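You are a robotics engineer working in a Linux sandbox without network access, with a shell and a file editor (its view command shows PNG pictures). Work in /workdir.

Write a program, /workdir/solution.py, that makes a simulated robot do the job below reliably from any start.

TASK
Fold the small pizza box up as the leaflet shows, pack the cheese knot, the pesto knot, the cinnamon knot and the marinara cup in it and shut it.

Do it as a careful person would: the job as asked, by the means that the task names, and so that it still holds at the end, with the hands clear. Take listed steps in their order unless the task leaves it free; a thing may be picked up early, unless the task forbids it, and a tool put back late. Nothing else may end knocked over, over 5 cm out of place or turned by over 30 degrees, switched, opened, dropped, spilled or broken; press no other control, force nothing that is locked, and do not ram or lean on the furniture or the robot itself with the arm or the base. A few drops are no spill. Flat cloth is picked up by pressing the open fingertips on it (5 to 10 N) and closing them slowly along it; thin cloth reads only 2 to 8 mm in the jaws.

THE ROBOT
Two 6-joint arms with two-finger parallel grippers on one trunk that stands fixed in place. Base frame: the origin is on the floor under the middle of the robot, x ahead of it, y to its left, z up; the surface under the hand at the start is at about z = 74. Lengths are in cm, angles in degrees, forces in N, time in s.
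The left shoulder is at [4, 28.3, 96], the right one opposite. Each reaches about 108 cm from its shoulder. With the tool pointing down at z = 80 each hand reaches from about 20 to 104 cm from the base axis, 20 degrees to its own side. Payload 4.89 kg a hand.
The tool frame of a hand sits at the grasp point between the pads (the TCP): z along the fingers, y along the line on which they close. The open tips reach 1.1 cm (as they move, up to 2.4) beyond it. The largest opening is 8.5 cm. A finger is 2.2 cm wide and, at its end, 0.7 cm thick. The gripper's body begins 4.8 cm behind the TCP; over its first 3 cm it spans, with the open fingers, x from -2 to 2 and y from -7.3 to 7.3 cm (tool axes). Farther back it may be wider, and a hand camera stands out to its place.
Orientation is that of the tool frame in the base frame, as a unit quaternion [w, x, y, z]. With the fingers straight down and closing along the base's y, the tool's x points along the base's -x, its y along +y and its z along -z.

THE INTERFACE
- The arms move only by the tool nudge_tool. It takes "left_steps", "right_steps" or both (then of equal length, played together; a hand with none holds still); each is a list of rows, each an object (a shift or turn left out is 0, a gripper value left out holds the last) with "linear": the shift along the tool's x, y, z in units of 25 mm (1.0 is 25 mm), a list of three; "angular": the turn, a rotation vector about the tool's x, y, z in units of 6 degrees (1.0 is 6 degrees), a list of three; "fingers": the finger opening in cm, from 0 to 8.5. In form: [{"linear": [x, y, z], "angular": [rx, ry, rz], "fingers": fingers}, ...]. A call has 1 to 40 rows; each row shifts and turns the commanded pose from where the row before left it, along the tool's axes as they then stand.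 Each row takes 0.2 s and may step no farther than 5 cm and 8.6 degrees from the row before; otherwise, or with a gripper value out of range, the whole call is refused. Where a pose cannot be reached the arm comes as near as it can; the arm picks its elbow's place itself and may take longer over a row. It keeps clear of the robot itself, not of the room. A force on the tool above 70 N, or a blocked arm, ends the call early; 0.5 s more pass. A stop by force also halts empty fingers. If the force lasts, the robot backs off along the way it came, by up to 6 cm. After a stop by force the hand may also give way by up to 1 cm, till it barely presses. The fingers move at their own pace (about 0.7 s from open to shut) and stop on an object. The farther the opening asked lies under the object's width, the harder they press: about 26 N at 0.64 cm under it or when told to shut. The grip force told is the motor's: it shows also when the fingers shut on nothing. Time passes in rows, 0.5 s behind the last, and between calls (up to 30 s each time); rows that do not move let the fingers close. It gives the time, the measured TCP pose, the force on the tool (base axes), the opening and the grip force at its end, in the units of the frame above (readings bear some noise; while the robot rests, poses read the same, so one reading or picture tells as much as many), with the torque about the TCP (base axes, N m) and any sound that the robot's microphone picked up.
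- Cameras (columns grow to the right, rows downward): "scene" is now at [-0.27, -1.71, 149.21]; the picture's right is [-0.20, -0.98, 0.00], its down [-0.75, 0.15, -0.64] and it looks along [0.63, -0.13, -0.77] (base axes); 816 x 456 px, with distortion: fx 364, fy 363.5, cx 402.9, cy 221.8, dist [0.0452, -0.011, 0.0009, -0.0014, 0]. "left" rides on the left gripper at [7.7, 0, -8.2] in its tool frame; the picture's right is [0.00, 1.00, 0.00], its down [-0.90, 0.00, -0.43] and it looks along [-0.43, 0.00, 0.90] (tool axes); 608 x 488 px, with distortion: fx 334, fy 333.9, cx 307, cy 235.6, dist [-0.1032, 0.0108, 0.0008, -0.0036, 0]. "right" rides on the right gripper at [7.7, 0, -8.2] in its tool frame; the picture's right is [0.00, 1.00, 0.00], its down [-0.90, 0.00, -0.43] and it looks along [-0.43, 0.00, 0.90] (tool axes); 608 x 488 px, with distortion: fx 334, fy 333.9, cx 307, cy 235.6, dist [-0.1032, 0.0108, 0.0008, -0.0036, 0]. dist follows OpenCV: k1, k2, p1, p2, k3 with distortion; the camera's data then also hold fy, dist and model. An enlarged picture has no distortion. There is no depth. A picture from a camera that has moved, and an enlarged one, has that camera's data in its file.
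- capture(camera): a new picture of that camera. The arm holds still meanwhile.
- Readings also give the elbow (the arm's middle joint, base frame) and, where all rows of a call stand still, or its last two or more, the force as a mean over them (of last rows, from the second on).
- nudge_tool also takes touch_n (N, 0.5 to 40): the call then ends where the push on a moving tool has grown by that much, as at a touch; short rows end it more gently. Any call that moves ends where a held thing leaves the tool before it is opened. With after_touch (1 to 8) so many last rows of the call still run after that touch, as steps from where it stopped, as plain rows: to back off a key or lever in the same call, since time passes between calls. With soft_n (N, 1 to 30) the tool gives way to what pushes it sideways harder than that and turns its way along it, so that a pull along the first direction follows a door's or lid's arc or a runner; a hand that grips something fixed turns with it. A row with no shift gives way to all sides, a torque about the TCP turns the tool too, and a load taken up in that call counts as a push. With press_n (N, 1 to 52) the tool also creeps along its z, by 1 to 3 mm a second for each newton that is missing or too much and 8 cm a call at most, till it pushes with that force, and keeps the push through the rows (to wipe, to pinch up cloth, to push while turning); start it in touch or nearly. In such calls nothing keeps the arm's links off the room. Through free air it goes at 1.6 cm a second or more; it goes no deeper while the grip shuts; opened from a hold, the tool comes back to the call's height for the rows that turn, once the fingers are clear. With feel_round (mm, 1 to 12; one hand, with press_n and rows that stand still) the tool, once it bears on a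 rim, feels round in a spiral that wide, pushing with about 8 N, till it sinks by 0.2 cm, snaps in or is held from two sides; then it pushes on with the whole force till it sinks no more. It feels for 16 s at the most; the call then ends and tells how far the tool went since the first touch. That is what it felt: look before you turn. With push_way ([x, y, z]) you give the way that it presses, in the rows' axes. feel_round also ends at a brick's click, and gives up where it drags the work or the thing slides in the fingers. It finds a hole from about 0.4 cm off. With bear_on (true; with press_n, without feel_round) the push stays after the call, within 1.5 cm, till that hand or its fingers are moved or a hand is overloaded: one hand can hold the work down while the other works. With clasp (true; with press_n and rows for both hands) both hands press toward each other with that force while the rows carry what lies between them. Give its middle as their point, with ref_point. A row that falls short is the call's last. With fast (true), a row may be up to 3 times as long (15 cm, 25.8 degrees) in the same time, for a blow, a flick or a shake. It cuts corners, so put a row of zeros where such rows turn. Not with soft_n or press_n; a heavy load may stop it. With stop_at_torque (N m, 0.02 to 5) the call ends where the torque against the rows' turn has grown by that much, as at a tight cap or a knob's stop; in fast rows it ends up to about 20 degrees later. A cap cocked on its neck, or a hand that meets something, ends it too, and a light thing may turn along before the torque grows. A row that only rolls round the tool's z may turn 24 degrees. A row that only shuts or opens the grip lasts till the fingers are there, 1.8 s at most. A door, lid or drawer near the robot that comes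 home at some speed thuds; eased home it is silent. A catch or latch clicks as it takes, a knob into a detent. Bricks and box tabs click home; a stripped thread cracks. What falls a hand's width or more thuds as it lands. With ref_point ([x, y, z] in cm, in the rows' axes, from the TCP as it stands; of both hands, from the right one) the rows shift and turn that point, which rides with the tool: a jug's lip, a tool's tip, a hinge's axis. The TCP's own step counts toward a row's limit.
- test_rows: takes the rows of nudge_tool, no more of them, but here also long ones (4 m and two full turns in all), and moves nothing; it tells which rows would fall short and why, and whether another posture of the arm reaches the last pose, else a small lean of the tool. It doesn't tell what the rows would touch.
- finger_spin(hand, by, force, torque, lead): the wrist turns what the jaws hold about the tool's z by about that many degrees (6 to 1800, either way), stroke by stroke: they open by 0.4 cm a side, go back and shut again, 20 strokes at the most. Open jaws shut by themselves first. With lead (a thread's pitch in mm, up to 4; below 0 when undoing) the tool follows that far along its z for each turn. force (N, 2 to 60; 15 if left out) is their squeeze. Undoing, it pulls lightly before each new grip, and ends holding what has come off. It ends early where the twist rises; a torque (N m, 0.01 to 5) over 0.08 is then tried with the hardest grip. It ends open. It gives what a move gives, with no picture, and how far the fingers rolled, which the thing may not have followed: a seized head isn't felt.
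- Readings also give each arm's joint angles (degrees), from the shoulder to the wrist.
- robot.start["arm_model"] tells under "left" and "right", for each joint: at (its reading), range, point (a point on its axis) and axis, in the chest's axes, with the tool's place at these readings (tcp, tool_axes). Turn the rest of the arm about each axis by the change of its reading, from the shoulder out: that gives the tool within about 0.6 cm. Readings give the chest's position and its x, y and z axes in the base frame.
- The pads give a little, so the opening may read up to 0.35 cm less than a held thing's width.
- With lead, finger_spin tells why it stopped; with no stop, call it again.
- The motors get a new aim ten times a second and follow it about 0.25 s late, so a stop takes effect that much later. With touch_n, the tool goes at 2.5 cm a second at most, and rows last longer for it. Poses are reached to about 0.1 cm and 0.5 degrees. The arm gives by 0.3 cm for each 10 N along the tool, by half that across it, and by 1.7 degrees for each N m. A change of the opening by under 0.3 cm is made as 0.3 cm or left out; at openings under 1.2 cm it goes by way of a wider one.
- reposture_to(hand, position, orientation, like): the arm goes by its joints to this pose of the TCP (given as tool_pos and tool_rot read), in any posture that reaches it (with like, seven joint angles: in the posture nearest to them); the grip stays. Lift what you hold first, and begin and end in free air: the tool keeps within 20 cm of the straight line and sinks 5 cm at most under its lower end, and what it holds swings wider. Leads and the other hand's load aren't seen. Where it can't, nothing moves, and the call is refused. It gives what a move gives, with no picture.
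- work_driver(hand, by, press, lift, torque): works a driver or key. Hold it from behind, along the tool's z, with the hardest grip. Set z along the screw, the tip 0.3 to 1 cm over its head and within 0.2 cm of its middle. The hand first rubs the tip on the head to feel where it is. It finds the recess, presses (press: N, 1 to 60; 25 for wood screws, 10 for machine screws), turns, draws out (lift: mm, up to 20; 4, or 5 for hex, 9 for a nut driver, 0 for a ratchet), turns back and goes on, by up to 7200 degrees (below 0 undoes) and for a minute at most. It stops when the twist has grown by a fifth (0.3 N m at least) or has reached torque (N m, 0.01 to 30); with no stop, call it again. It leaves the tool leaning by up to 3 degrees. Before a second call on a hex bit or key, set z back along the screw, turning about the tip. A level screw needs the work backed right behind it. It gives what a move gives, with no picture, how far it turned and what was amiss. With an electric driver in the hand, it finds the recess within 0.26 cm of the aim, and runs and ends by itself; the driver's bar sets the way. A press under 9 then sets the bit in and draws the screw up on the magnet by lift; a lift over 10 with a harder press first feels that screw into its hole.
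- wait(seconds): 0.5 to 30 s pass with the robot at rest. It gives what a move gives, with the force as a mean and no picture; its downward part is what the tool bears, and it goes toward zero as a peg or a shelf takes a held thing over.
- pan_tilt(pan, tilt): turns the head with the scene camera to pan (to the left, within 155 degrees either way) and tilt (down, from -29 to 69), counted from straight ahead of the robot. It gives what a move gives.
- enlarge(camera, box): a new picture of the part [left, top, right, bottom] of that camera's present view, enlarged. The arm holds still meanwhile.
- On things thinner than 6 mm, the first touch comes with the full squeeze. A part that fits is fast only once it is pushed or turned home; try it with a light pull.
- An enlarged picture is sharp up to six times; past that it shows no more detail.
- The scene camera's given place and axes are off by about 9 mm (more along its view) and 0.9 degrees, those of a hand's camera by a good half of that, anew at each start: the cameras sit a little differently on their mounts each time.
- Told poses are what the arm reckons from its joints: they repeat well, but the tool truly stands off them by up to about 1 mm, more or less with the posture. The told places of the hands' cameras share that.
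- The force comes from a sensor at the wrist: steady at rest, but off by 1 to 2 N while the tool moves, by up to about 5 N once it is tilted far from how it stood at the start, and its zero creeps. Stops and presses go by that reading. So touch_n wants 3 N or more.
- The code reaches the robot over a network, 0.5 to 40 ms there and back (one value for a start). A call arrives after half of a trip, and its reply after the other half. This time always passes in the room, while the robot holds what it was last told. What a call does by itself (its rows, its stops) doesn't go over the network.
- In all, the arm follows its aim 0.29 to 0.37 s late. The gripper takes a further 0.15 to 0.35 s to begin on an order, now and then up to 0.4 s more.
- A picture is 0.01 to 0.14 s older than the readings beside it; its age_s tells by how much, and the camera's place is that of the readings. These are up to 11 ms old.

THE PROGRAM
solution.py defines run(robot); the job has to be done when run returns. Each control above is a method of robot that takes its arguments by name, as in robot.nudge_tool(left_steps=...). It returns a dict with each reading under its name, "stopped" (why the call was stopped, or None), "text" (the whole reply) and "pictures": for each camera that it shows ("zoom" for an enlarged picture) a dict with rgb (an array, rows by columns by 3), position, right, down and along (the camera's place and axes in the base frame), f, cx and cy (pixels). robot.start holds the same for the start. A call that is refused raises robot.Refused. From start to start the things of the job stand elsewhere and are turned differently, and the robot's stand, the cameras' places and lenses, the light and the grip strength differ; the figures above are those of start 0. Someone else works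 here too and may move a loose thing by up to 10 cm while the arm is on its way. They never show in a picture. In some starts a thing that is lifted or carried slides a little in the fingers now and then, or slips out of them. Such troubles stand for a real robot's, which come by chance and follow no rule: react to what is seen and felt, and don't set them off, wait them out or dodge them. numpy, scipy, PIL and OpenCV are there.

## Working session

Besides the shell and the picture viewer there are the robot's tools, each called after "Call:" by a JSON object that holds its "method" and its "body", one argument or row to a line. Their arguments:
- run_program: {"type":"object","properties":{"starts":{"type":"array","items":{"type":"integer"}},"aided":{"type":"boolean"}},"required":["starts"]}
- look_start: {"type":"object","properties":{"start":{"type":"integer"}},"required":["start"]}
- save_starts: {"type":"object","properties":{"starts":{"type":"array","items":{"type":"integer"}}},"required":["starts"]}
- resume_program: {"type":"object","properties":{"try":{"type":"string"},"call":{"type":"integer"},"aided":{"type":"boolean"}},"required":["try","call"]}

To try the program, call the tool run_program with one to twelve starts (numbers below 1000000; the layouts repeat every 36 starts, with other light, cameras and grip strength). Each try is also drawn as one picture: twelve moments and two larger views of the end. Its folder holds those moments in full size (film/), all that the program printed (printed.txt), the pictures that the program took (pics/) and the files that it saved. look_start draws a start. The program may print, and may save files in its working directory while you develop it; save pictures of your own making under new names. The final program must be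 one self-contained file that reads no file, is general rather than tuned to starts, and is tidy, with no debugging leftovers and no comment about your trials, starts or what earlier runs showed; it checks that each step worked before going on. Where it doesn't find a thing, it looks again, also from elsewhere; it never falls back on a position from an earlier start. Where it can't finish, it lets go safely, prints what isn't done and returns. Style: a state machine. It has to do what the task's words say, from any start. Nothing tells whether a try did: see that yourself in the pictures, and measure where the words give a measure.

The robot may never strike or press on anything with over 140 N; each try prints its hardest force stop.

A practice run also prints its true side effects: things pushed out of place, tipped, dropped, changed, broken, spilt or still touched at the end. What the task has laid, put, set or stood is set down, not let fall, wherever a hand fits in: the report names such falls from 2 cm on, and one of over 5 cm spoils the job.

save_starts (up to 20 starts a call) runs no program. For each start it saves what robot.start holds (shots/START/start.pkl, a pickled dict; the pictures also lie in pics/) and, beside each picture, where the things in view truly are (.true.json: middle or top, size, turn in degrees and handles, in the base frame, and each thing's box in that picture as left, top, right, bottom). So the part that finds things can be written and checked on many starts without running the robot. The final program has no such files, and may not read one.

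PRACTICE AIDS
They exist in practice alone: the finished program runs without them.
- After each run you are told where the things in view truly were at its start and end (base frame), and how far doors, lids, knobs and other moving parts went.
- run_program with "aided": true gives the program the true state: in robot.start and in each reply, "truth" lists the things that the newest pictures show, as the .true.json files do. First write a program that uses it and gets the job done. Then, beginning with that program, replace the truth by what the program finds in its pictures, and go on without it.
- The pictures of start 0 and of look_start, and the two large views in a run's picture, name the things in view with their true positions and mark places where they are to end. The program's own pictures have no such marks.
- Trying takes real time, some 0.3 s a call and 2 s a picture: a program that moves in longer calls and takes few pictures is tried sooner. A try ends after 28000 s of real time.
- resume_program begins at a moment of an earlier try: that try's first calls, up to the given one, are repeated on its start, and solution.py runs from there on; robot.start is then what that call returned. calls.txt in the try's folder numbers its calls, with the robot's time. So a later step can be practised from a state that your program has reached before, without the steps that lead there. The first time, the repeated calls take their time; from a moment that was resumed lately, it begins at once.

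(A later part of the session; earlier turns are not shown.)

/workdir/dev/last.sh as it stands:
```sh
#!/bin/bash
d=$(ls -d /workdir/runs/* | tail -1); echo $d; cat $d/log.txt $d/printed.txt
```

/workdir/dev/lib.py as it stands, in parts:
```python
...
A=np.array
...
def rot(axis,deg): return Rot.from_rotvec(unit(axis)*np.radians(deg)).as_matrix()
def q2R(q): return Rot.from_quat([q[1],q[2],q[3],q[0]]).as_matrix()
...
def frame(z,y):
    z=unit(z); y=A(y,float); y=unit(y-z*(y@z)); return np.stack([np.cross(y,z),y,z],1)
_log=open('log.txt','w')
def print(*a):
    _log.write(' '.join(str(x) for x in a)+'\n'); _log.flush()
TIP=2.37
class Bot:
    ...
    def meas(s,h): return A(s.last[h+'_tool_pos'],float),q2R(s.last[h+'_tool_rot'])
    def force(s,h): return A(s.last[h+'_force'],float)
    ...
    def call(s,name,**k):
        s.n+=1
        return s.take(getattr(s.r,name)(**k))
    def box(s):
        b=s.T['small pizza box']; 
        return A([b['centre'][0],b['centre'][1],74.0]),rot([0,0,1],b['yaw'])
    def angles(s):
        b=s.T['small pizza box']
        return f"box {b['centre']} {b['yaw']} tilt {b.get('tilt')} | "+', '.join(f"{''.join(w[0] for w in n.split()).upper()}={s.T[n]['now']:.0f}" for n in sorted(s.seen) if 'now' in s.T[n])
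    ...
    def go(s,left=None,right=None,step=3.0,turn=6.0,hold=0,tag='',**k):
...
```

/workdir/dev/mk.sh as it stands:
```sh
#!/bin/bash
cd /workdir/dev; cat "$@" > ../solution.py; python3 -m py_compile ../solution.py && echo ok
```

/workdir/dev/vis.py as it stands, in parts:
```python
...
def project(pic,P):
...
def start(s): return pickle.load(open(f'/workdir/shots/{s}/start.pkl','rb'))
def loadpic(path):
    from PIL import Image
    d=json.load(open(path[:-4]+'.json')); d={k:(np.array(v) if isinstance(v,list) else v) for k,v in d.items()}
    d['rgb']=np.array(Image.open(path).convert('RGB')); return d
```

```bash
cd /workdir/dev; ./last.sh; d=$(ls -d /workdir/runs/* | tail -1); ls $d/pics; cat > rect.py <<'E'
from vis import *
import sys,glob
from PIL import Image
d=sys.argv[1]
a=np.radians(-162); B=np.array([[np.cos(a),-np.sin(a),0],[np.sin(a),np.cos(a),0],[0,0,1]]); o=np.array([72.6,-3.1,74.3])
res=1/28
ys=np.arange(-23,40,res); xs=np.arange(-16,16,res)
X,Y=np.meshgrid(xs,ys,indexing='ij')
P=np.stack([X,Y,0*X],-1)@B.T+o
out=np.zeros(X.shape+(3,),np.uint8)
fs=sorted(glob.glob(d+'/pics/*_right.png'))[1:]
for f,(y0,y1) in zip(fs,[(-23,0),(0,17),(17,40)]):
    pic=loadpic(f); uv=project(pic,P).astype(np.float32)
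    im=cv2.remap(pic['rgb'],uv[...,0],uv[...,1],cv2.INTER_CUBIC)
    m=(Y>=y0)&(Y<y1); out[m]=im[m]
for y in range(-20,40,5):
    cv2.line(out,(int((y+23)/res),0),(int((y+23)/res),12),(255,0,0),1); cv2.putText(out,str(y),(int((y+23)/res),26),0,0.5,(255,0,0))
for x in range(-15,16,5):
    cv2.line(out,(0,int((x+16)/res)),(12,int((x+16)/res)),(255,0,0),1); cv2.putText(out,str(x),(14,int((x+16)/res)),0,0.5,(255,0,0))
Image.fromarray(out).save('/workdir/pics/rect.png')
E
python3 rect.py $d
```

```text
/workdir/runs/011_start13
box [72.6, -3.1, 74.1] -162.0 tilt 0 | BW=-0, FW=-0, IW=0, LS=-0, RBE=0, RFE=-0, RLW=0, RS=0, WT=-0
[1] t=1.7  left p=[ 44.95  49.95 110.  ] err=[-0.05 -0.05  0.  ] 0.2deg F=[-0.1  0.3 -0.1] op=8.53 gf=0.0 
[2] t=4.1  right p=[ 70.11   4.51 100.91] err=[-0.02  0.   -0.09] 0.4deg F=[-0.3 -0.7  0. ] op=8.53 gf=0.1 
[5] t=6.4  right p=[ 75.08 -10.7  100.94] err=[ 0.01  0.01 -0.06] 0.4deg F=[ 0.   0.  -0.1] op=8.53 gf=0.1 
[8] t=8.7  right p=[ 80.3  -26.89 100.99] err=[-0.03 -0.01 -0.01] 0.4deg F=[ 0.2  0.2 -0.1] op=8.53 gf=0.2 
000_left.json
000_left.png
000_right.json
000_right.png
000_scene.json
000_scene.png
003_right.json
003_right.png
004_zoom.json
004_zoom.png
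007_right.json
007_right.png
008_zoom.json
008_zoom.png
010_right.json
010_right.png
011_zoom.json
011_zoom.png
```

View /workdir/pics/rect.png

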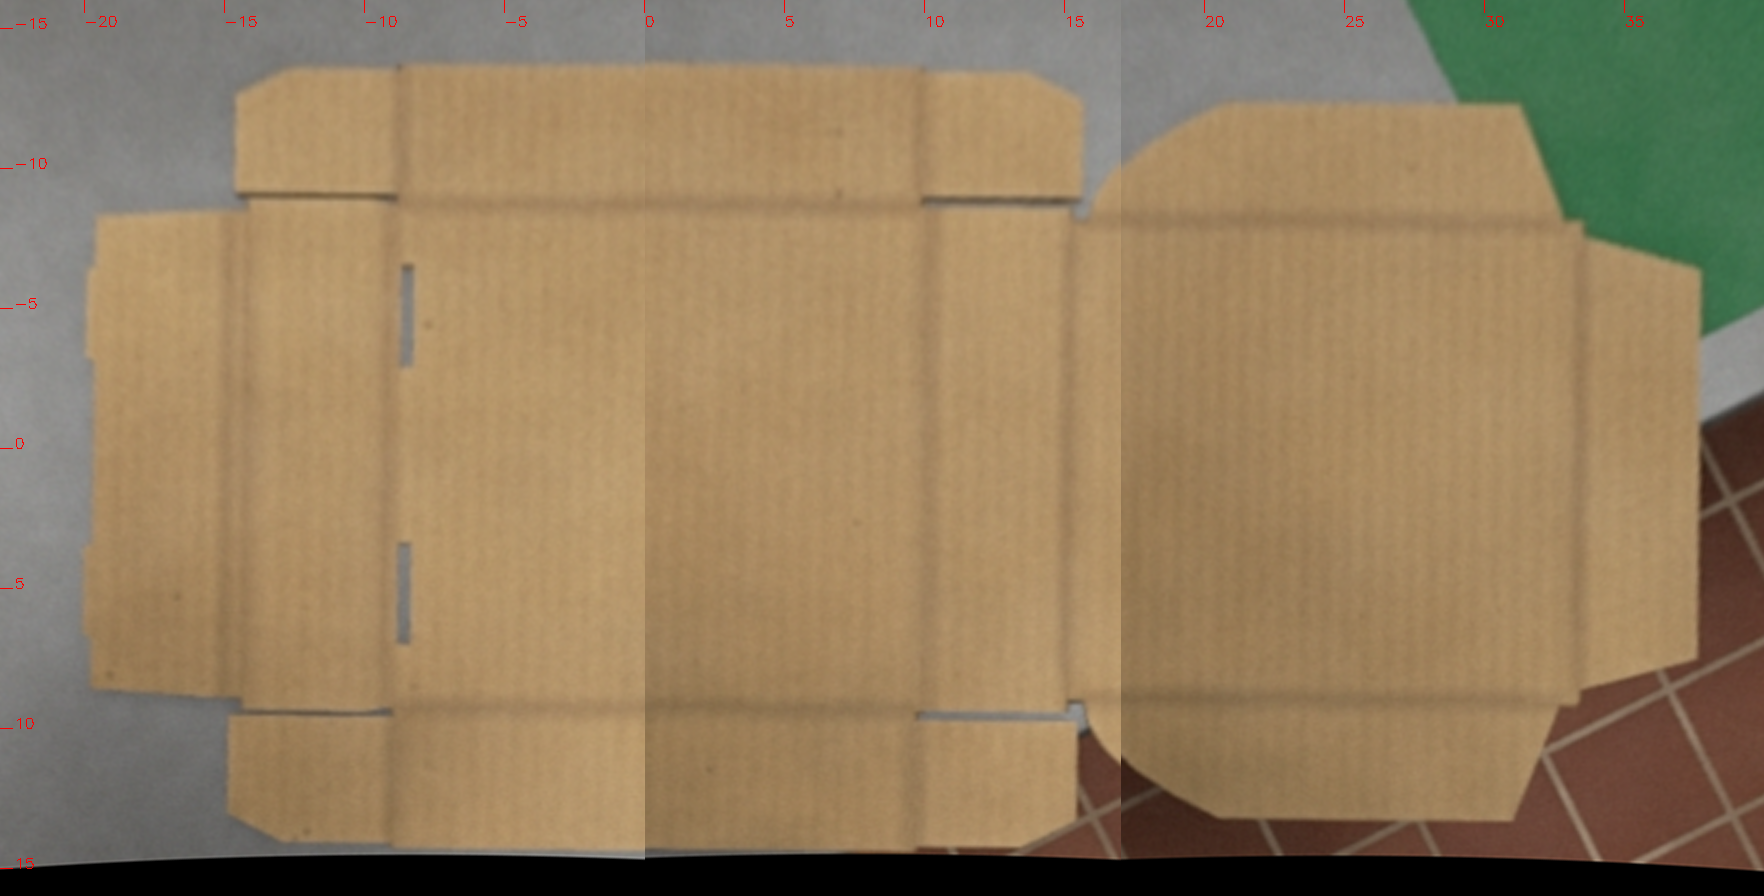

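```bash
cd /workdir/dev; cat > e5.py <<'E'
def run(robot):
    b=Bot(robot)
    o,B=b.box(); print(b.angles())
    W=lambda x,y,z:o+B@A([x,y,z])
    D=lambda x,y,z:B@A([x,y,z],float)
    b.go(left=[(A([45,50,110.]),b.cmd['left'][1])])
    R=frame(D(0,0,-1),D(-1,0,0))
    b.go(right=[(W(0,0,5),R)])
    for s in (8.5,7.5,6.5,5,3.5,2,0):
        b.go(right=[(W(0,0,3.2),R,s)],hold=4)
        b.go(right=[(W(0,0,0),R)],touch_n=5,step=0.3)
        b.go(right=[(b.cmd['right'][0]-A([0,0,.3]),R)],hold=2)
        print('  s',s,b.last['right_opening'],'ext',b.meas('right')[0][2]-74.3,b.force('right'),B.T@b.last['right_torque'])
        b.go(right=[(W(0,0,3.2),R)])
    for t in (3,30):
        u=np.radians(t)
        R=frame(D(np.sin(u),0,-np.cos(u)),D(-1,0,0))
        b.go(right=[(W(3,0,7),R,7.5)],hold=4)
        F0=b.force('right'); print('F0',B.T@F0)
        b.go(right=[(W(3,0,0),R)],touch_n=5,step=0.3)
        p=b.cmd['right'][0]
        for dz in (0.2,0.5,1,1.5):
            b.go(right=[(p-A([0,0,dz]),R)],hold=2)
            print('  t',t,dz,b.last['right_opening'],B.T@(b.meas('right')[0]-o),B.T@(b.force('right')-F0),b.last['right_grasp_force'],b.T['small pizza box']['centre'])
        b.call('capture',camera='right')
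        b.call('enlarge',camera='scene',box=[380,160,500,260])
        p=b.cmd['right'][0]
        for dx in (0.5,1,2,3):
            b.go(right=[(p+D(dx,0,0),R)],hold=2,step=0.5)
            print('  drag',dx,b.last['right_opening'],B.T@(b.meas('right')[0]-o),B.T@(b.force('right')-F0),b.last['right_grasp_force'],B.T@(b.box()[0]-o))
        b.go(right=[(p,R)],hold=2,step=0.5)
        b.go(right=[(W(3,0,7),R,7.5)])
E
./mk.sh lib.py e5.py
```

```text
ok
```

Call:
{"method": "run_program", "body": {
  "starts": [13],
  "aided": true
}}

```text
start 13: the program ran to its end; ended at 87 s after 58 calls; force stops 0; side effects: none; picture: runs/012_start13/film.png
truly, at the start (base frame, cm): small pizza box middle [72.6, -3.1, 74.1], turned -162.0 degrees; cheese knot middle [60.9, 28.3, 75.7], turned 111.0 degrees; small pizza box inside top [72.7, -3.3, 74.3], turned -162.0 degrees; pesto knot middle [57.9, 36.1, 75.7], turned 161.0 degrees; cinnamon knot middle [53.1, 25.3, 75.7], turned -149.0 degrees; marinara cup middle [50.0, 33.1, 75.7], turned 111.0 degrees; small pizza box right side middle [61.5, -6.7, 74.1], turned to 0.0 degrees (shut 90.0, open 0.0); order tray middle [55.5, 30.7, 74.6], turned 111.0 degrees; small pizza box right front ear middle [57.8, 5.0, 74.1], turned to -0.0 degrees (shut 90.0, open 0.0); small pizza box right back ear middle [65.2, -18.3, 74.1], turned to 0.0 degrees (shut 90.0, open 0.0); small pizza box front wall middle [68.9, 8.5, 74.1], turned to -0.0 degrees (shut 90.0, open 0.0); small pizza box wall top middle [68.1, 11.3, 74.1], turned to -0.0 degrees (shut 90.0, open 0.0); small pizza box back wall middle [76.3, -14.8, 74.1], turned to -0.0 degrees (shut 90.0, open 0.0); small pizza box inner wall middle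 [67.2, 14.0, 74.1], turned to 0.0 degrees (shut 90.0, open 0.0); small pizza box right lid wing middle [69.8, -29.5, 74.1], turned to 0.0 degrees (shut 90.0, open 0.0); small pizza box left side middle [83.8, 0.4, 74.1], turned to -0.0 degrees (shut 90.0, open 0.0)
truly, at the end (base frame, cm): small pizza box middle [70.4, -4.0, 74.2], turned -162.0 degrees; cheese knot middle [60.9, 28.3, 75.7], turned 111.0 degrees; small pizza box inside top [70.4, -4.1, 74.3], turned -162.0 degrees; pesto knot middle [57.9, 36.1, 75.7], turned 161.0 degrees; cinnamon knot middle [53.1, 25.3, 75.7], turned -149.0 degrees; marinara cup middle [50.0, 33.1, 75.7], turned 111.0 degrees; small pizza box right side middle [59.3, -7.7, 74.2], turned to 0.1 degrees (shut 90.0, open 0.0); small pizza box front wall middle [66.5, 7.7, 74.2], turned to 0.0 degrees (shut 90.0, open 0.0); small pizza box back wall middle [74.2, -15.6, 74.1], turned to -0.0 degrees (shut 90.0, open 0.0); small pizza box left side middle [81.5, -0.2, 74.2], turned to 0.0 degrees (shut 90.0, open 0.0); small pizza box wall top middle [65.6, 10.4, 74.2], turned to -0.0 degrees (shut 90.0, open 0.0); small pizza box right front ear middle [55.4, 4.0, 74.2], turned to 0.0 degrees (shut 90.0, open 0.0); small pizza box right back ear middle [63.1, -19.2, 74.2], turned to 0.0 degrees (shut 90.0, open 0.0); small pizza box left front ear middle [77.6, 11.4, 74.2], turned to 0.0 degrees (shut 90.0, open 0.0); small pizza box left back ear middle [85.3, -11.8, 74.2], turned to 0.0 degrees (shut 90.0, open 0.0); small pizza box inner wall middle [64.7, 13.1, 74.2], turned to -0.0 degrees (shut 90.0, open 0.0)
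truly, parts that move: small pizza box right side turns from 90 (shut) to 0 (open) degrees: 0 at the start, 0 to 0.1 on the way, 0.1 at the end; small pizza box right front ear turns from 90 (shut) to 0 (open) degrees: -0 at the start, -0 to -0 on the way, 0 at the end; small pizza box right back ear turns from 90 (shut) to 0 (open) degrees: 0 at the start, 0 to 0 on the way, 0 at the end; small pizza box front wall turns from 90 (shut) to 0 (open) degrees: -0 at the start, -0 to 0.1 on the way, 0 at the end; small pizza box wall top turns from 90 (shut) to 0 (open) degrees: -0 at the start, -0 to -0 on the way, -0 at the end; small pizza box back wall turns from 90 (shut) to 0 (open) degrees: -0 at the start, -0 to -0 on the way, -0 at the end; small pizza box inner wall turns from 90 (shut) to 0 (open) degrees: 0 at the start, 0 to 0 on the way, -0 at the end; small pizza box right lid wing turns from 90 (shut) to 0 (open) degrees: 0 at the start, 0 to 0 on the way, 0 at the end
```

```bash
/workdir/dev/last.sh | grep -v '^\['; ls /workdir/runs/012*/pics
```

```text
/workdir/runs/012_start13
box [72.6, -3.1, 74.1] -162.0 tilt 0 | BW=-0, FW=-0, IW=0, LS=-0, RBE=0, RFE=-0, RLW=0, RS=0, WT=-0
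  s 8.5 8.53 ext 1.0499999999999972 [-0.8 -0.9  5.9] [ 0.   -0.25  0.02]
  s 7.5 7.6 ext 1.4200000000000017 [-0.4 -0.2  6.6] [ 0.03 -0.19  0.01]
  s 6.5 6.59 ext 1.7199999999999989 [-1.3  2.3  6.3] [-0.01 -0.07  0.01]
  s 5 5.04 ext 2.0799999999999983 [-0.9 -0.8  6. ] [-0.06 -0.09  0.01]
  s 3.5 3.53 ext 2.280000000000001 [-1.1 -0.3  6. ] [ 0.03 -0.13  0.01]
  s 2 2.05 ext 2.3800000000000097 [-1.2  2.   5.9] [-0.06 -0.05 -0.01]
  s 0 0.0 ext 2.3599999999999994 [-1.6 -0.7  6.3] [ 0.01 -0.06 -0.02]
F0 [-0.47 -0.16  0.  ]
  t 3 0.2 7.52 [ 2.81 -0.03  1.92] [0.34 0.41 3.8 ] 1.1 [72.7, -3.2, 74.1]
  t 3 0.5 7.63 [ 2.74 -0.02  1.8 ] [-0.86  0.28  7.  ] 3.6 [72.7, -3.2, 74.1]
  t 3 1 7.85 [ 2.53 -0.    1.58] [-3.35 -0.59 11.7 ] 6.1 [72.6, -3.2, 74.1]
  t 3 1.5 8.03 [ 2.48 -0.01  1.44] [-3.35 -0.59 19.2 ] 9.8 [72.6, -3.2, 74.1]
  drag 0.5 8.03 [2.84 0.   1.47] [-7.11 -0.21 18.5 ] 9.7 [0.13 0.06 0.  ]
  drag 1 8.06 [ 3.4  -0.01  1.44] [-7.27 -0.37 18.5 ] 10.3 [0.66 0.1  0.  ]
  drag 2 8.14 [4.39 0.01 1.36] [-6.48  0.11 18.  ] 10.6 [1.61 0.11 0.  ]
  drag 3 8.17 [ 5.44 -0.01  1.27] [-6.33  0.27 16.2 ] 9.7 [2.66 0.08 0.  ]
F0 [-0.69 -0.2   1.3 ]
  t 30 0.2 7.63 [2.87 0.01 3.46] [-1.61 -0.74  3.3 ] 0.7 [71.5, -3.6, 74.1]
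  t 30 0.5 7.67 [ 2.84 -0.01  3.16] [-1.8  -0.36  3.1 ] 1.2 [71.3, -3.6, 74.1]
  t 30 1 7.81 [2.81 0.01 2.7 ] [-1.99 -0.3   4.4 ] 1.7 [71.1, -3.7, 74.1]
  t 30 1.5 7.92 [2.85 0.04 2.12] [-1.02  1.07  3.9 ] 0.5 [70.9, -3.8, 74.1]
  drag 0.5 7.92 [3.3  0.04 2.17] [-1.84  0.18  3.7 ] 1.3 [2.24 0.11 0.  ]
  drag 1 7.92 [3.87 0.03 2.13] [-1.49 -0.04  3.7 ] 1.2 [2.69 0.18 0.  ]
  drag 2 7.92 [4.87 0.04 2.14] [-1.58 -0.64  3.7 ] 1.6 [3.51 0.12 0.  ]
  drag 3 7.92 [ 5.85 -0.03  2.11] [-1.84  0.18  3.9 ] 1.7 [4.36 0.16 0.  ]
000_left.json
000_left.png
000_right.json
000_right.png
000_scene.json
000_scene.png
046_right.json
046_right.png
047_zoom.json
047_zoom.png
064_right.json
064_right.png
065_zoom.json
065_zoom.png
```

View /workdir/runs/012_start13/pics/064_right.png

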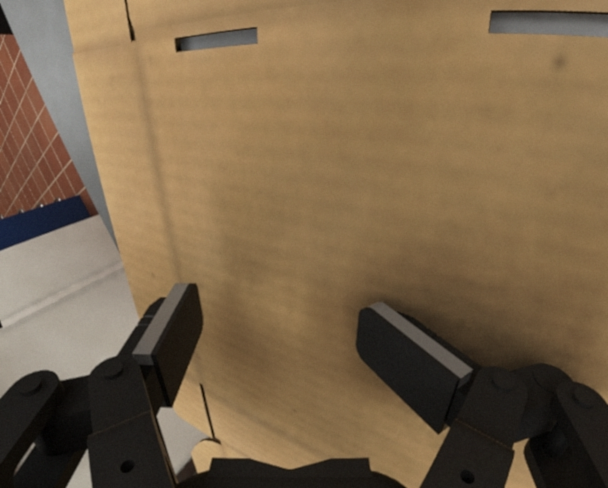

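View /workdir/runs/012_start13/pics/065_zoom.png

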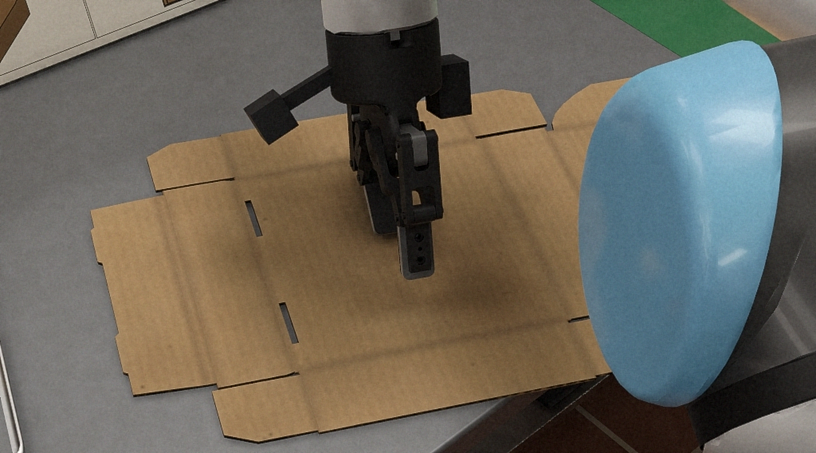

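```bash
cd /workdir/dev; cat > kin.py <<'E'

UP=A([0,0,1.])
def dot(a,b): return (a*b).sum(-1)
class Arm:
    """Closed-form kinematics of one arm (elbow up) and its shape as a row of balls."""
    def __init__(s,hand,model,chest):
        P=A(model['point'])+A(chest); s.side=1 if hand=='left' else -1
        d=lambda i,j:float(np.linalg.norm(P[i]-P[j]))
        s.base=P[0]; s.upper=42.5; s.fore=d(3,4); s.off=13.4; s.link=10.0; s.tool=24.2
        s.lim=A(model['range'])[[0,1,3,4,5,6]]
    def plane(s,q1):
        c,n=np.cos(q1),np.sin(q1)
        return np.stack([c,-s.side*n,0*c],-1),np.stack([-n,-s.side*c,0*c],-1)
    def ik(s,p,R):
        z=R[...,2]; C=p-s.tool*z-s.base
        rho=np.maximum(np.hypot(C[...,0],C[...,1]),s.off+1e-3)
        q1=np.arctan2(-s.side*C[...,1],C[...,0])-np.arcsin(s.off/rho)
        u,v=s.plane(q1)
        e=np.arctan2(dot(z,u),-z[...,2])
        q5=np.arccos(np.clip(dot(z,v),-1,1))
        a=dot(C,u)-s.link*np.cos(e); h=C[...,2]-s.link*np.sin(e); D=np.hypot(a,h)
        q3=np.arccos(np.clip((D*D-s.upper**2-s.fore**2)/(2*s.upper*s.fore),-1,1))
        q2=np.arctan2(a,h)-np.arctan2(s.fore*np.sin(q3),s.upper+s.fore*np.cos(q3))
        w=u*np.cos(e)[...,None]+UP*np.sin(e)[...,None]
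        q6=np.arctan2(-s.side*dot(R[...,1],w)*-1,-dot(R[...,0],w))
        return np.degrees(np.stack([q1,q2,q3,e+q2+q3,q5,q6],-1)),s.upper+s.fore-D
    def fk(s,q):
        q1,q2,q3,q4,q5,q6=np.moveaxis(np.radians(q),-1,0)
        u,v=s.plane(q1); N=lambda x:x[...,None]
        E=s.base+s.upper*(u*N(np.sin(q2))+UP*N(np.cos(q2)))
        F=E+s.fore*(u*N(np.sin(q2+q3))+UP*N(np.cos(q2+q3)))
        e=q4-q2-q3; w=u*N(np.cos(e))+UP*N(np.sin(e)); dn=u*N(np.sin(e))-UP*N(np.cos(e))
        z=dn*N(np.sin(q5))+v*N(np.cos(q5))
        C=F+s.off*v+s.link*w
        t=np.cross(z,w)
        x=-w*N(np.cos(q6))+t*N(np.sin(q6))*s.side
        R=np.stack([x,np.cross(z,x),z],-1)
        return C+s.tool*z,R,(E,F,C,v,w)
E
cat > tk.py <<'E'
import pickle
exec(open('lib.py').read().replace("def print(*a):","def _p(*a):")); exec(open('kin.py').read())
d=pickle.load(open('../shots/0/start.pkl','rb'))
arms={h:Arm(h,d['arm_model'][h],d['chest position']) for h in('left','right')}
for h,p,q,j in [('left',[57.27,20.83,107.13],[0,.001,1,0],[8.5,7.1,93,100.1,90,8.4]),('right',[52.38,-20.05,107.61],[0,.001,1,0],[10.2,1.2,98.6,99.8,90,10.3]),
  ('left',[70.39,3.62,76.87],[0.187,0.572,0.787,-0.135],[13.2,45.9,93.2,153.8,67.5,-55.8]),('right',[57.63,-12.22,76.8],[0,-0.156,0.988,0.001],[16.9,33.5,107.5,141,89.9,-1])]:
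    Q,m=arms[h].ik(A(p),q2R(q)); pp,RR,_=arms[h].fk(Q); print(h,Q,j,m,pp-p,np.abs(RR-q2R(q)).max())
E
python3 tk.py; rm -f log.txt
```

```text
left [  8.46   7.06  92.99 100.04  90.    -8.34] [8.5, 7.1, 93, 100.1, 90, 8.4] 25.407097910766005 [ 0.  0. -0.] 0.2870104258737402
right [ 10.19   1.22  98.58  99.8   90.   -10.3 ] [10.2, 1.2, 98.6, 99.8, 90, 10.3] 28.351449698499536 [-0.  0.  0.] 0.35206405773661775
left [ 13.19  45.8   93.33 153.79  67.46  55.9 ] [13.2, 45.9, 93.2, 153.8, 67.5, -55.8] 25.585296390589093 [ 0. -0.  0.] 1.5599877760192975
right [ 16.94  33.41 107.61 141.03  89.89   1.01] [16.9, 33.5, 107.5, 141, 89.9, -1] 33.37801128801728 [-0. -0. -0.] 0.03368117016259409
```

```bash
cd /workdir/dev; sed -i 's/q6=np.arctan2(-s.side\*dot(R\[...,1\],w)\*-1,/q6=np.arctan2(-s.side*dot(R[...,1],w),/' kin.py; python3 tk.py | cut -c1-200; cat >> kin.py <<'E'
    def balls(s,q):
        p,R,(E,F,C,v,w)=s.fk(q)
        hand=p[...,None,:]+np.einsum('...ij,kj->...ki',R,HAND[:,:3])
        rest=[C-5*w,C-10*w,C-13*w,F+6.5*v,F,F-2*v]+[F+(E-F)*k/6 for k in range(1,7)]+[E+7*v]+[E+13.8*v+(s.base-E)*k/5 for k in range(6)]
        return np.concatenate([hand,np.stack(rest,-2)],-2)
    def slack(s,p,R):
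        q,reach=s.ik(p,R)
        lim=np.minimum(q-s.lim[:,0],s.lim[:,1]-q).min(-1)
        wrist=np.minimum(q[...,4],180-q[...,4])-20
        return q,np.minimum(reach,np.minimum(lim,wrist)/4)
HAND=A([[0,0,1.3,1.1],[0,0,-.6,1.3],[0,1.2,-2.8,1.7],[0,-1.2,-2.8,1.7],[0,3,-5.2,2],[0,-3,-5.2,2],[0,4.3,-7.2,2.1],[0,-4.3,-7.2,2.1],
  [0,0,-8.5,3.8],[0,0,-12,4.3],[8.2,0,-9.2,2.2],[5.5,0,-11,1.5],[-5,0,-11,2.2],[0,0,-16.5,4.2],[0,0,-20.5,4.2],[0,0,-24,4.8],[0,0,-27,4.5]])
RAD=np.concatenate([HAND[:,3],[4.5,4.5,4.5,4.3,4.5,4.5],[4.2,4.2,4.4,4.8,5.5,6.5],[6.5],[6.5,5.5,5.5,5.5,5.5,7]])
def gap(a,b):
    d=np.linalg.norm(a[...,:,None,:]-b[...,None,:,:],axis=-1)-RAD[:,None]-RAD
    return d.min((-1,-2))
E
cat > plan.py <<'E'

OTHER={'left':'right','right':'left'}
DOWN=A([[-1.,0,0],[0,1,0],[0,0,-1]])
def down(yaw,lean=0,toward=0):
    """tool x along yaw, body leaning by lean toward azimuth `toward`"""
    R=rot(UP,yaw+180)@DOWN
    return rot([-np.sin(np.radians(toward)),np.cos(np.radians(toward)),0],lean)@R
def low(R):
    return 1.1*abs(R[2,0])+0.7*abs(R[2,1])
class Job(Bot):
    def __init__(s,robot):
        super().__init__(robot)
        s.arm={h:Arm(h,MODEL,[0,42*(1 if h=='left' else -1),96]) for h in OTHER}
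        s.leaf=None; s.holding=None; s.ceiling=9
    def locate(s): s.o,s.B=s.box()
    def W(s,p): return s.o+A(p,float)@s.B.T
    def q(s,h): return s.arm[h].ik(*s.cmd[h])[0]
    def pose(s,tip,R):
        R=s.B@R; return s.W(tip)-R[:,2]*TIP,R
    def room(s,balls):
        g=(balls[...,4:,2]-RAD[4:]-74-1).min(-1)+2
        if s.leaf is not None:
            c,Rl,half=s.leaf
            d=np.linalg.norm(np.maximum(np.abs((balls-c)@Rl)-half,0),axis=-1)-RAD
            g=np.minimum(g,d.min(-1))
        return g
    def rate(s,h,poses):
        q,m=s.arm[h].slack(A([p[0] for p in poses]),A([p[1] for p in poses]))
        b=s.arm[h].balls(q)
        return min(m.min(),s.room(b).min()),b
    def choose(s,works,holds,hands=('left','right')):
        """works: list (one per stroke) of variants [(cost,[(tip,R)..])]; holds: [(cost,tip,R)]"""
        best=None
        for h in hands:
            H=[]
            for c,tip,R in holds:
                m,b=s.rate(OTHER[h],[s.pose(tip,R),s.pose(A(tip)+[0,0,10],R)])
                if m>0: H.append((min(m,5)-c,tip,R,b[0],c))
            if not H: continue
            HB=A([x[3] for x in H]); score=A([x[0]+x[4] for x in H]); cost=A([x[4] for x in H]); pick=[]
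            for variants in works:
                S=[]
                for c,path in variants:
                    m,b=s.rate(h,[s.pose(*p) for p in path[::max(1,len(path)//4)]+path[-1:]]+[s.pose(A(path[k][0])+[0,0,9],path[k][1]) for k in(0,-1)])
                    S.append(np.minimum(min(m,5),gap(b[:,None],HB).min(0)-1)-c if m>0 else np.full(len(H),m-c))
                S=A(S); pick.append(S.argmax(0)); score=np.minimum(score,S.max(0))
            i=(score-cost).argmax()
            if best is None or score[i]-cost[i]>best[0]: best=(score[i]-cost[i],h,H[i][1:3],[v[p[i]][1] for v,p in zip(works,pick)])
        print('choose',best[0],best[1],'hold',best[2][0],'z',best[2][1][:,2],'x',best[2][1][:,0],'work',[(p[0][1][:,2],p[0][1][:,0]) for p in best[3]])
        return best[1:]
    def home(s,h):
        k=s.arm[h].side; return A([45,34*k,108.]),DOWN
    def travel(s,h,goal,fingers=None):
        arm=s.arm[h]; q0=s.q(h); q1=arm.ik(*goal)[0]; other=s.arm[OTHER[h]].balls(s.q(OTHER[h]))
        (p0,R0),(p1,R1)=s.cmd[h],goal[:2]
        J=lambda p,R:arm.ik(p,R)[0]
        hm=J(*s.home(h)); routes=[[q0,q1]]
        for dz in(6,12,20):
            routes.append([q0,J(p0+UP*dz,R0),J(p1+UP*dz,R1),q1])
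        for k in(.3,.6,1):
            mid=(q0+q1)/2; routes.append([q0,mid+(np.r_[hm[:5],mid[5]]-mid)*k,q1])
            routes.append([q0,q0+(np.r_[hm[:5],q0[5]]-q0)*k,q1+(np.r_[hm[:5],q1[5]]-q1)*k,q1])
        best=None
        for i,r in enumerate(routes):
            Q=np.concatenate([np.linspace(a,b,2+int(np.abs(b-a).max()/2)) for a,b in zip(r,r[1:])])
            b=arm.balls(Q); floor=(b[:,:,2]-RAD).min(-1)
            g=min(gap(b,other).min()-1,s.room(b).min(),floor.min()-min(floor[0],floor[-1],74+s.ceiling)+3.5,3)-0.02*i
            if best is None or g>best[0]: best=(g,Q,i)
        P,R,_=arm.fk(best[1]); way=[]; last=s.cmd[h]
        for k in range(1,len(P)):
            if k==len(P)-1 or np.linalg.norm(P[k+1]-last[0])>4.5 or Rot.from_matrix(last[1].T@R[k+1]).magnitude()>np.radians(8):
                last=(P[k],R[k]); way.append(last+(fingers,))
        way[-1]=(p1,R1,fingers)
        return s.go(**{h:way},step=4.8,turn=8.4,tag=f'travel r{best[2]} g{best[0]:.1f}')
    def sync(s,h): s.cmd[h]=s.meas(h)
    def rise(s,h,z=12):
        p,R=s.cmd[h]; dz=74+z-(p+R[:,2]*TIP)[2]
        if dz>0.3: s.go(**{h:[(p+UP*dz,R)]},tag='rise')
    def park(s,h):
        if s.holding==h: s.release()
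        s.rise(h); s.travel(h,s.home(h))
    def release(s):
        if s.holding:
            h=s.holding; s.holding=None; s.sync(h); p,R=s.cmd[h]
            s.go(**{h:[(p+UP*3,R)]},step=1,tag='release'); s.sync(h); s.rise(h)
    def hold(s,h,tip,R,force):
        s.release(); s.park(OTHER[h]); s.rise(h)
        tip=A(tip,float)+UP*low(R)
        s.travel(h,s.pose(tip+[0,0,11],R),0)
        s.go(**{h:[s.pose(tip+[0,0,1.0],R)]})
        s.go(**{h:[s.pose(tip-[0,0,1.0],R)]},touch_n=4,step=0.3,tag='touch')
        s.go(**{h:[s.cmd[h]]},hold=6,press_n=force,bear_on=True,push_way=list(R.T@-UP),tag='press')
        s.holding=h
    def rep(s,h,tag=''):
        p,R=s.meas(h); o,B=s.box()
        print('   ##',tag,'tip',B.T@(p+R[:,2]*TIP-o),'F',B.T@(s.force(h)-s.F0),s.angles())
MODEL={'point':[[6,0,0],[0,0,0],[0,0,0],[0,0,0],[39.2,0,0]],'range':[[-170,170],[-95,112],[0,0],[2,164],[-66,273],[-170,170],[-175,175]]}
def holds(points,z=0.3,leans=(25,40,50),azs=range(0,360,30)):
    out=[]
    for p in points:
        for lean in leans:
            for az in azs:
                for k in(0,90,180,270):
                    out.append((0.02*lean+0.2*(k==180),(p[0],p[1],z),down(az+k,lean,az)))
    return out
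def flapwork(hinge,out,w,top,yaws=(0,180)):
    """variants of a stroke on a flat panel: hinge point, outward azimuth, width, final angle"""
    e=A([np.cos(np.radians(out)),np.sin(np.radians(out)),0]); h=A([*hinge,0.]); V=[]
    for k in yaws:
        R=down(out+k)
        V.append((0,[(h+e*(w*np.cos(a)+1.1)+UP*w*np.sin(a),R) for a in np.radians([-0,60,top])]))
    return V
def foldflap(s,h,R,hinge,out,w,top,push=0.9,lift=50,name=None):
    e=A([np.cos(np.radians(out)),np.sin(np.radians(out)),0]); h0=A([*hinge,0.]); half=1.1*abs(R[:,0]@e)+0.7*abs(R[:,1]@e)
    at=lambda xi,z:s.pose(h0+e*(xi+half)+UP*z,R)
    s.rise(h); s.travel(h,at(w+1,10),0)
    s.go(**{h:[at(w+1.0,0.8)]},hold=1); s.F0=s.force(h)
    s.go(**{h:[at(w+0.8,0.02),at(w-push,-0.03)]},step=0.3,hold=1); s.rep(h,'push')
    s.go(**{h:[at(w*np.cos(a)-push,0.2+(w+0.2)*np.sin(a)) for a in np.radians(np.arange(4,lift+1,4))]},step=1); s.rep(h,'lift')
    p,_=s.cmd[h]
    s.go(**{h:[(p+s.B@e*(w*(1-np.cos(np.radians(lift)))+push+1.0),s.cmd[h][1])]},step=1); s.rep(h,'off')
    s.locate()
    way=[at(w+1,0.5)]
    for a in np.radians(np.arange(20,top+1,(top-20)/20)):
        r=w-1.2
        way.append(at(w*np.cos(a)+0.15*np.sin(a),max(0.5,w*np.sin(a)-1.2)) if a<np.pi/2 else at(r*np.cos(a)+0.15*np.sin(a),0.15+r*np.sin(a)-0.15*np.cos(a)))
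    s.go(**{h:way},step=1); s.rep(h,'over')
    s.go(**{h:way[:-9:-2]+[at(w+0.5,w)]},step=1.5); s.rep(h,'back')
    s.rise(h)
def earwork(sx,sy,top=150):
    V=[]
    for k in(0,90,180,270):
        R=down(k); path=[]
        for a in np.radians(np.arange(-30,top+1,10)):
            e=A([-sx*np.sin(a),sy*np.cos(a),0]); n=A([sx*np.cos(a),sy*np.sin(a),0])
            half=0.15+1.1*abs(R[:,0]@n)+0.7*abs(R[:,1]@n)
            c=A([sx*9.15,sy*9.35,2.2])
            if a<0: path.append((c+A([sx*(half-a*7),sy*3.8,0]),R))
            else: path.append((c+e*3.8+n*half,R))
        V.append((0,path))
    return V
E
cat > e6.py <<'E'
def run(robot):
    s=Job(robot); s.locate()
    s.leaf=(A([108,22,87.]),rot(UP,0),A([1,1,1.]))
    s.leaf=None
    for sx in(1,-1):
        s.locate()
        h,hold,(path,)=s.choose([flapwork((9.15*sx,0),90-90*sx,5.1,134)],holds([(-4*sx,y) for y in(-4,0,4)]))
        s.hold(OTHER[h],*hold,35); s.locate()
        foldflap(s,h,path[0][1],(9.15*sx,0),90-90*sx,5.1,134)
    for sy in(-1,1):
        s.locate()
        h,hold,paths=s.choose([earwork(sx,sy) for sx in(1,-1)],holds([(0,-y*sy) for y in(0,3,6)],leans=(20,35)))
        s.hold(OTHER[h],*hold,20); s.locate()
        for path in paths:
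            s.rise(h); s.travel(h,s.pose(path[0][0]+UP*8,path[0][1]),0); s.F0=s.force(h)
            s.go(**{h:[s.pose(*p) for p in path[:7]]},step=2);s.rep(h,'ear30')
            for k in range(7,len(path),3):
                s.go(**{h:[s.pose(*p) for p in path[k:k+3]]},step=1);s.rep(h,'ear%d'%(k*10-10))
            s.go(**{h:[s.pose(*p) for p in path[:6:-2]]},step=2);s.rep(h,'back')
            s.rise(h); s.rep(h,'up')
    s.release(); s.park('left'); s.park('right')
    s.call('enlarge',camera='scene',box=[350,150,560,270])
E
./mk.sh lib.py kin.py plan.py e6.py
```

```text
left [  8.46   7.06  92.99 100.04  90.     8.34] [8.5, 7.1, 93, 100.1, 90, 8.4] 25.407097910766005 [ 0.  0. -0.] 1.1102230246251565e-16
right [10.19  1.22 98.58 99.8  90.   10.3 ] [10.2, 1.2, 98.6, 99.8, 90, 10.3] 28.351449698499536 [-0.  0.  0.] 6.026680908493533e-17
left [ 13.19  45.8   93.33 153.79  67.46 -55.9 ] [13.2, 45.9, 93.2, 153.8, 67.5, -55.8] 25.585296390589093 [ 0. -0.  0.] 1.1102230246251565e-16
right [ 16.94  33.41 107.61 141.03  89.89  -1.01] [16.9, 33.5, 107.5, 141, 89.9, -1] 33.37801128801728 [-0. -0. -0.] 1.2750217548429532e-16
ok
```

Call:
{"method": "run_program", "body": {
  "starts": [13],
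  "aided": true
}}

```text
start 13: the program ran to its end; ended at 173 s after 79 calls; force stops 0; side effects: none; picture: runs/013_start13/film.png
truly, at the start (base frame, cm): small pizza box middle [72.6, -3.1, 74.1], turned -162.0 degrees; cheese knot middle [60.9, 28.3, 75.7], turned 111.0 degrees; small pizza box inside top [72.7, -3.3, 74.3], turned -162.0 degrees; pesto knot middle [57.9, 36.1, 75.7], turned 161.0 degrees; cinnamon knot middle [53.1, 25.3, 75.7], turned -149.0 degrees; marinara cup middle [50.0, 33.1, 75.7], turned 111.0 degrees; small pizza box right side middle [61.5, -6.7, 74.1], turned to 0.0 degrees (shut 90.0, open 0.0); order tray middle [55.5, 30.7, 74.6], turned 111.0 degrees; small pizza box right front ear middle [57.8, 5.0, 74.1], turned to -0.0 degrees (shut 90.0, open 0.0); small pizza box right back ear middle [65.2, -18.3, 74.1], turned to 0.0 degrees (shut 90.0, open 0.0); small pizza box front wall middle [68.9, 8.5, 74.1], turned to -0.0 degrees (shut 90.0, open 0.0); small pizza box wall top middle [68.1, 11.3, 74.1], turned to -0.0 degrees (shut 90.0, open 0.0); small pizza box back wall middle [76.3, -14.8, 74.1], turned to -0.0 degrees (shut 90.0, open 0.0); small pizza box inner wall middle [67.2, 14.0, 74.1], turned to 0.0 degrees (shut 90.0, open 0.0); small pizza box right lid wing middle [69.8, -29.5, 74.1], turned to 0.0 degrees (shut 90.0, open 0.0); small pizza box left side middle [83.8, 0.4, 74.1], turned to -0.0 degrees (shut 90.0, open 0.0)
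truly, at the end (base frame, cm): small pizza box middle [72.9, -3.3, 74.2], turned -159.0 degrees; cheese knot middle [60.9, 28.3, 75.7], turned 111.0 degrees; small pizza box inside top [73.0, -3.5, 74.3], turned -159.0 degrees; pesto knot middle [57.9, 36.1, 75.7], turned 161.0 degrees; cinnamon knot middle [53.1, 25.3, 75.7], turned -149.0 degrees; marinara cup middle [50.0, 33.1, 75.7], turned 111.0 degrees; order tray middle [55.5, 30.7, 74.6], turned 111.0 degrees; small pizza box right back ear middle [66.3, -18.9, 74.4], turned to 0.0 degrees (shut 90.0, open 0.0); small pizza box right lid wing middle [71.5, -29.8, 74.1], turned to -0.0 degrees (shut 90.0, open 0.0); small pizza box inner wall middle [66.6, 13.5, 74.2], turned to -0.0 degrees (shut 90.0, open 0.0)
truly, parts that move: small pizza box right side turns from 90 (shut) to 0 (open) degrees: 0 at the start, 0 to 6.4 on the way, 6.4 at the end; small pizza box right front ear turns from 90 (shut) to 0 (open) degrees: -0 at the start, -0 to 0.1 on the way, 0.1 at the end; small pizza box right back ear turns from 90 (shut) to 0 (open) degrees: 0 at the start, 0 to 0 on the way, 0 at the end; small pizza box front wall turns from 90 (shut) to 0 (open) degrees: -0 at the start, -0.2 to 0.1 on the way, 0 at the end; small pizza box wall top turns from 90 (shut) to 0 (open) degrees: -0 at the start, -0 to 0.5 on the way, 0.5 at the end; small pizza box back wall turns from 90 (shut) to 0 (open) degrees: -0 at the start, -0 to -0 on the way, -0 at the end; small pizza box inner wall turns from 90 (shut) to 0 (open) degrees: 0 at the start, 0 to 0 on the way, -0 at the end; small pizza box right lid wing turns from 90 (shut) to 0 (open) degrees: 0 at the start, 0 to 0 on the way, -0 at the end
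```

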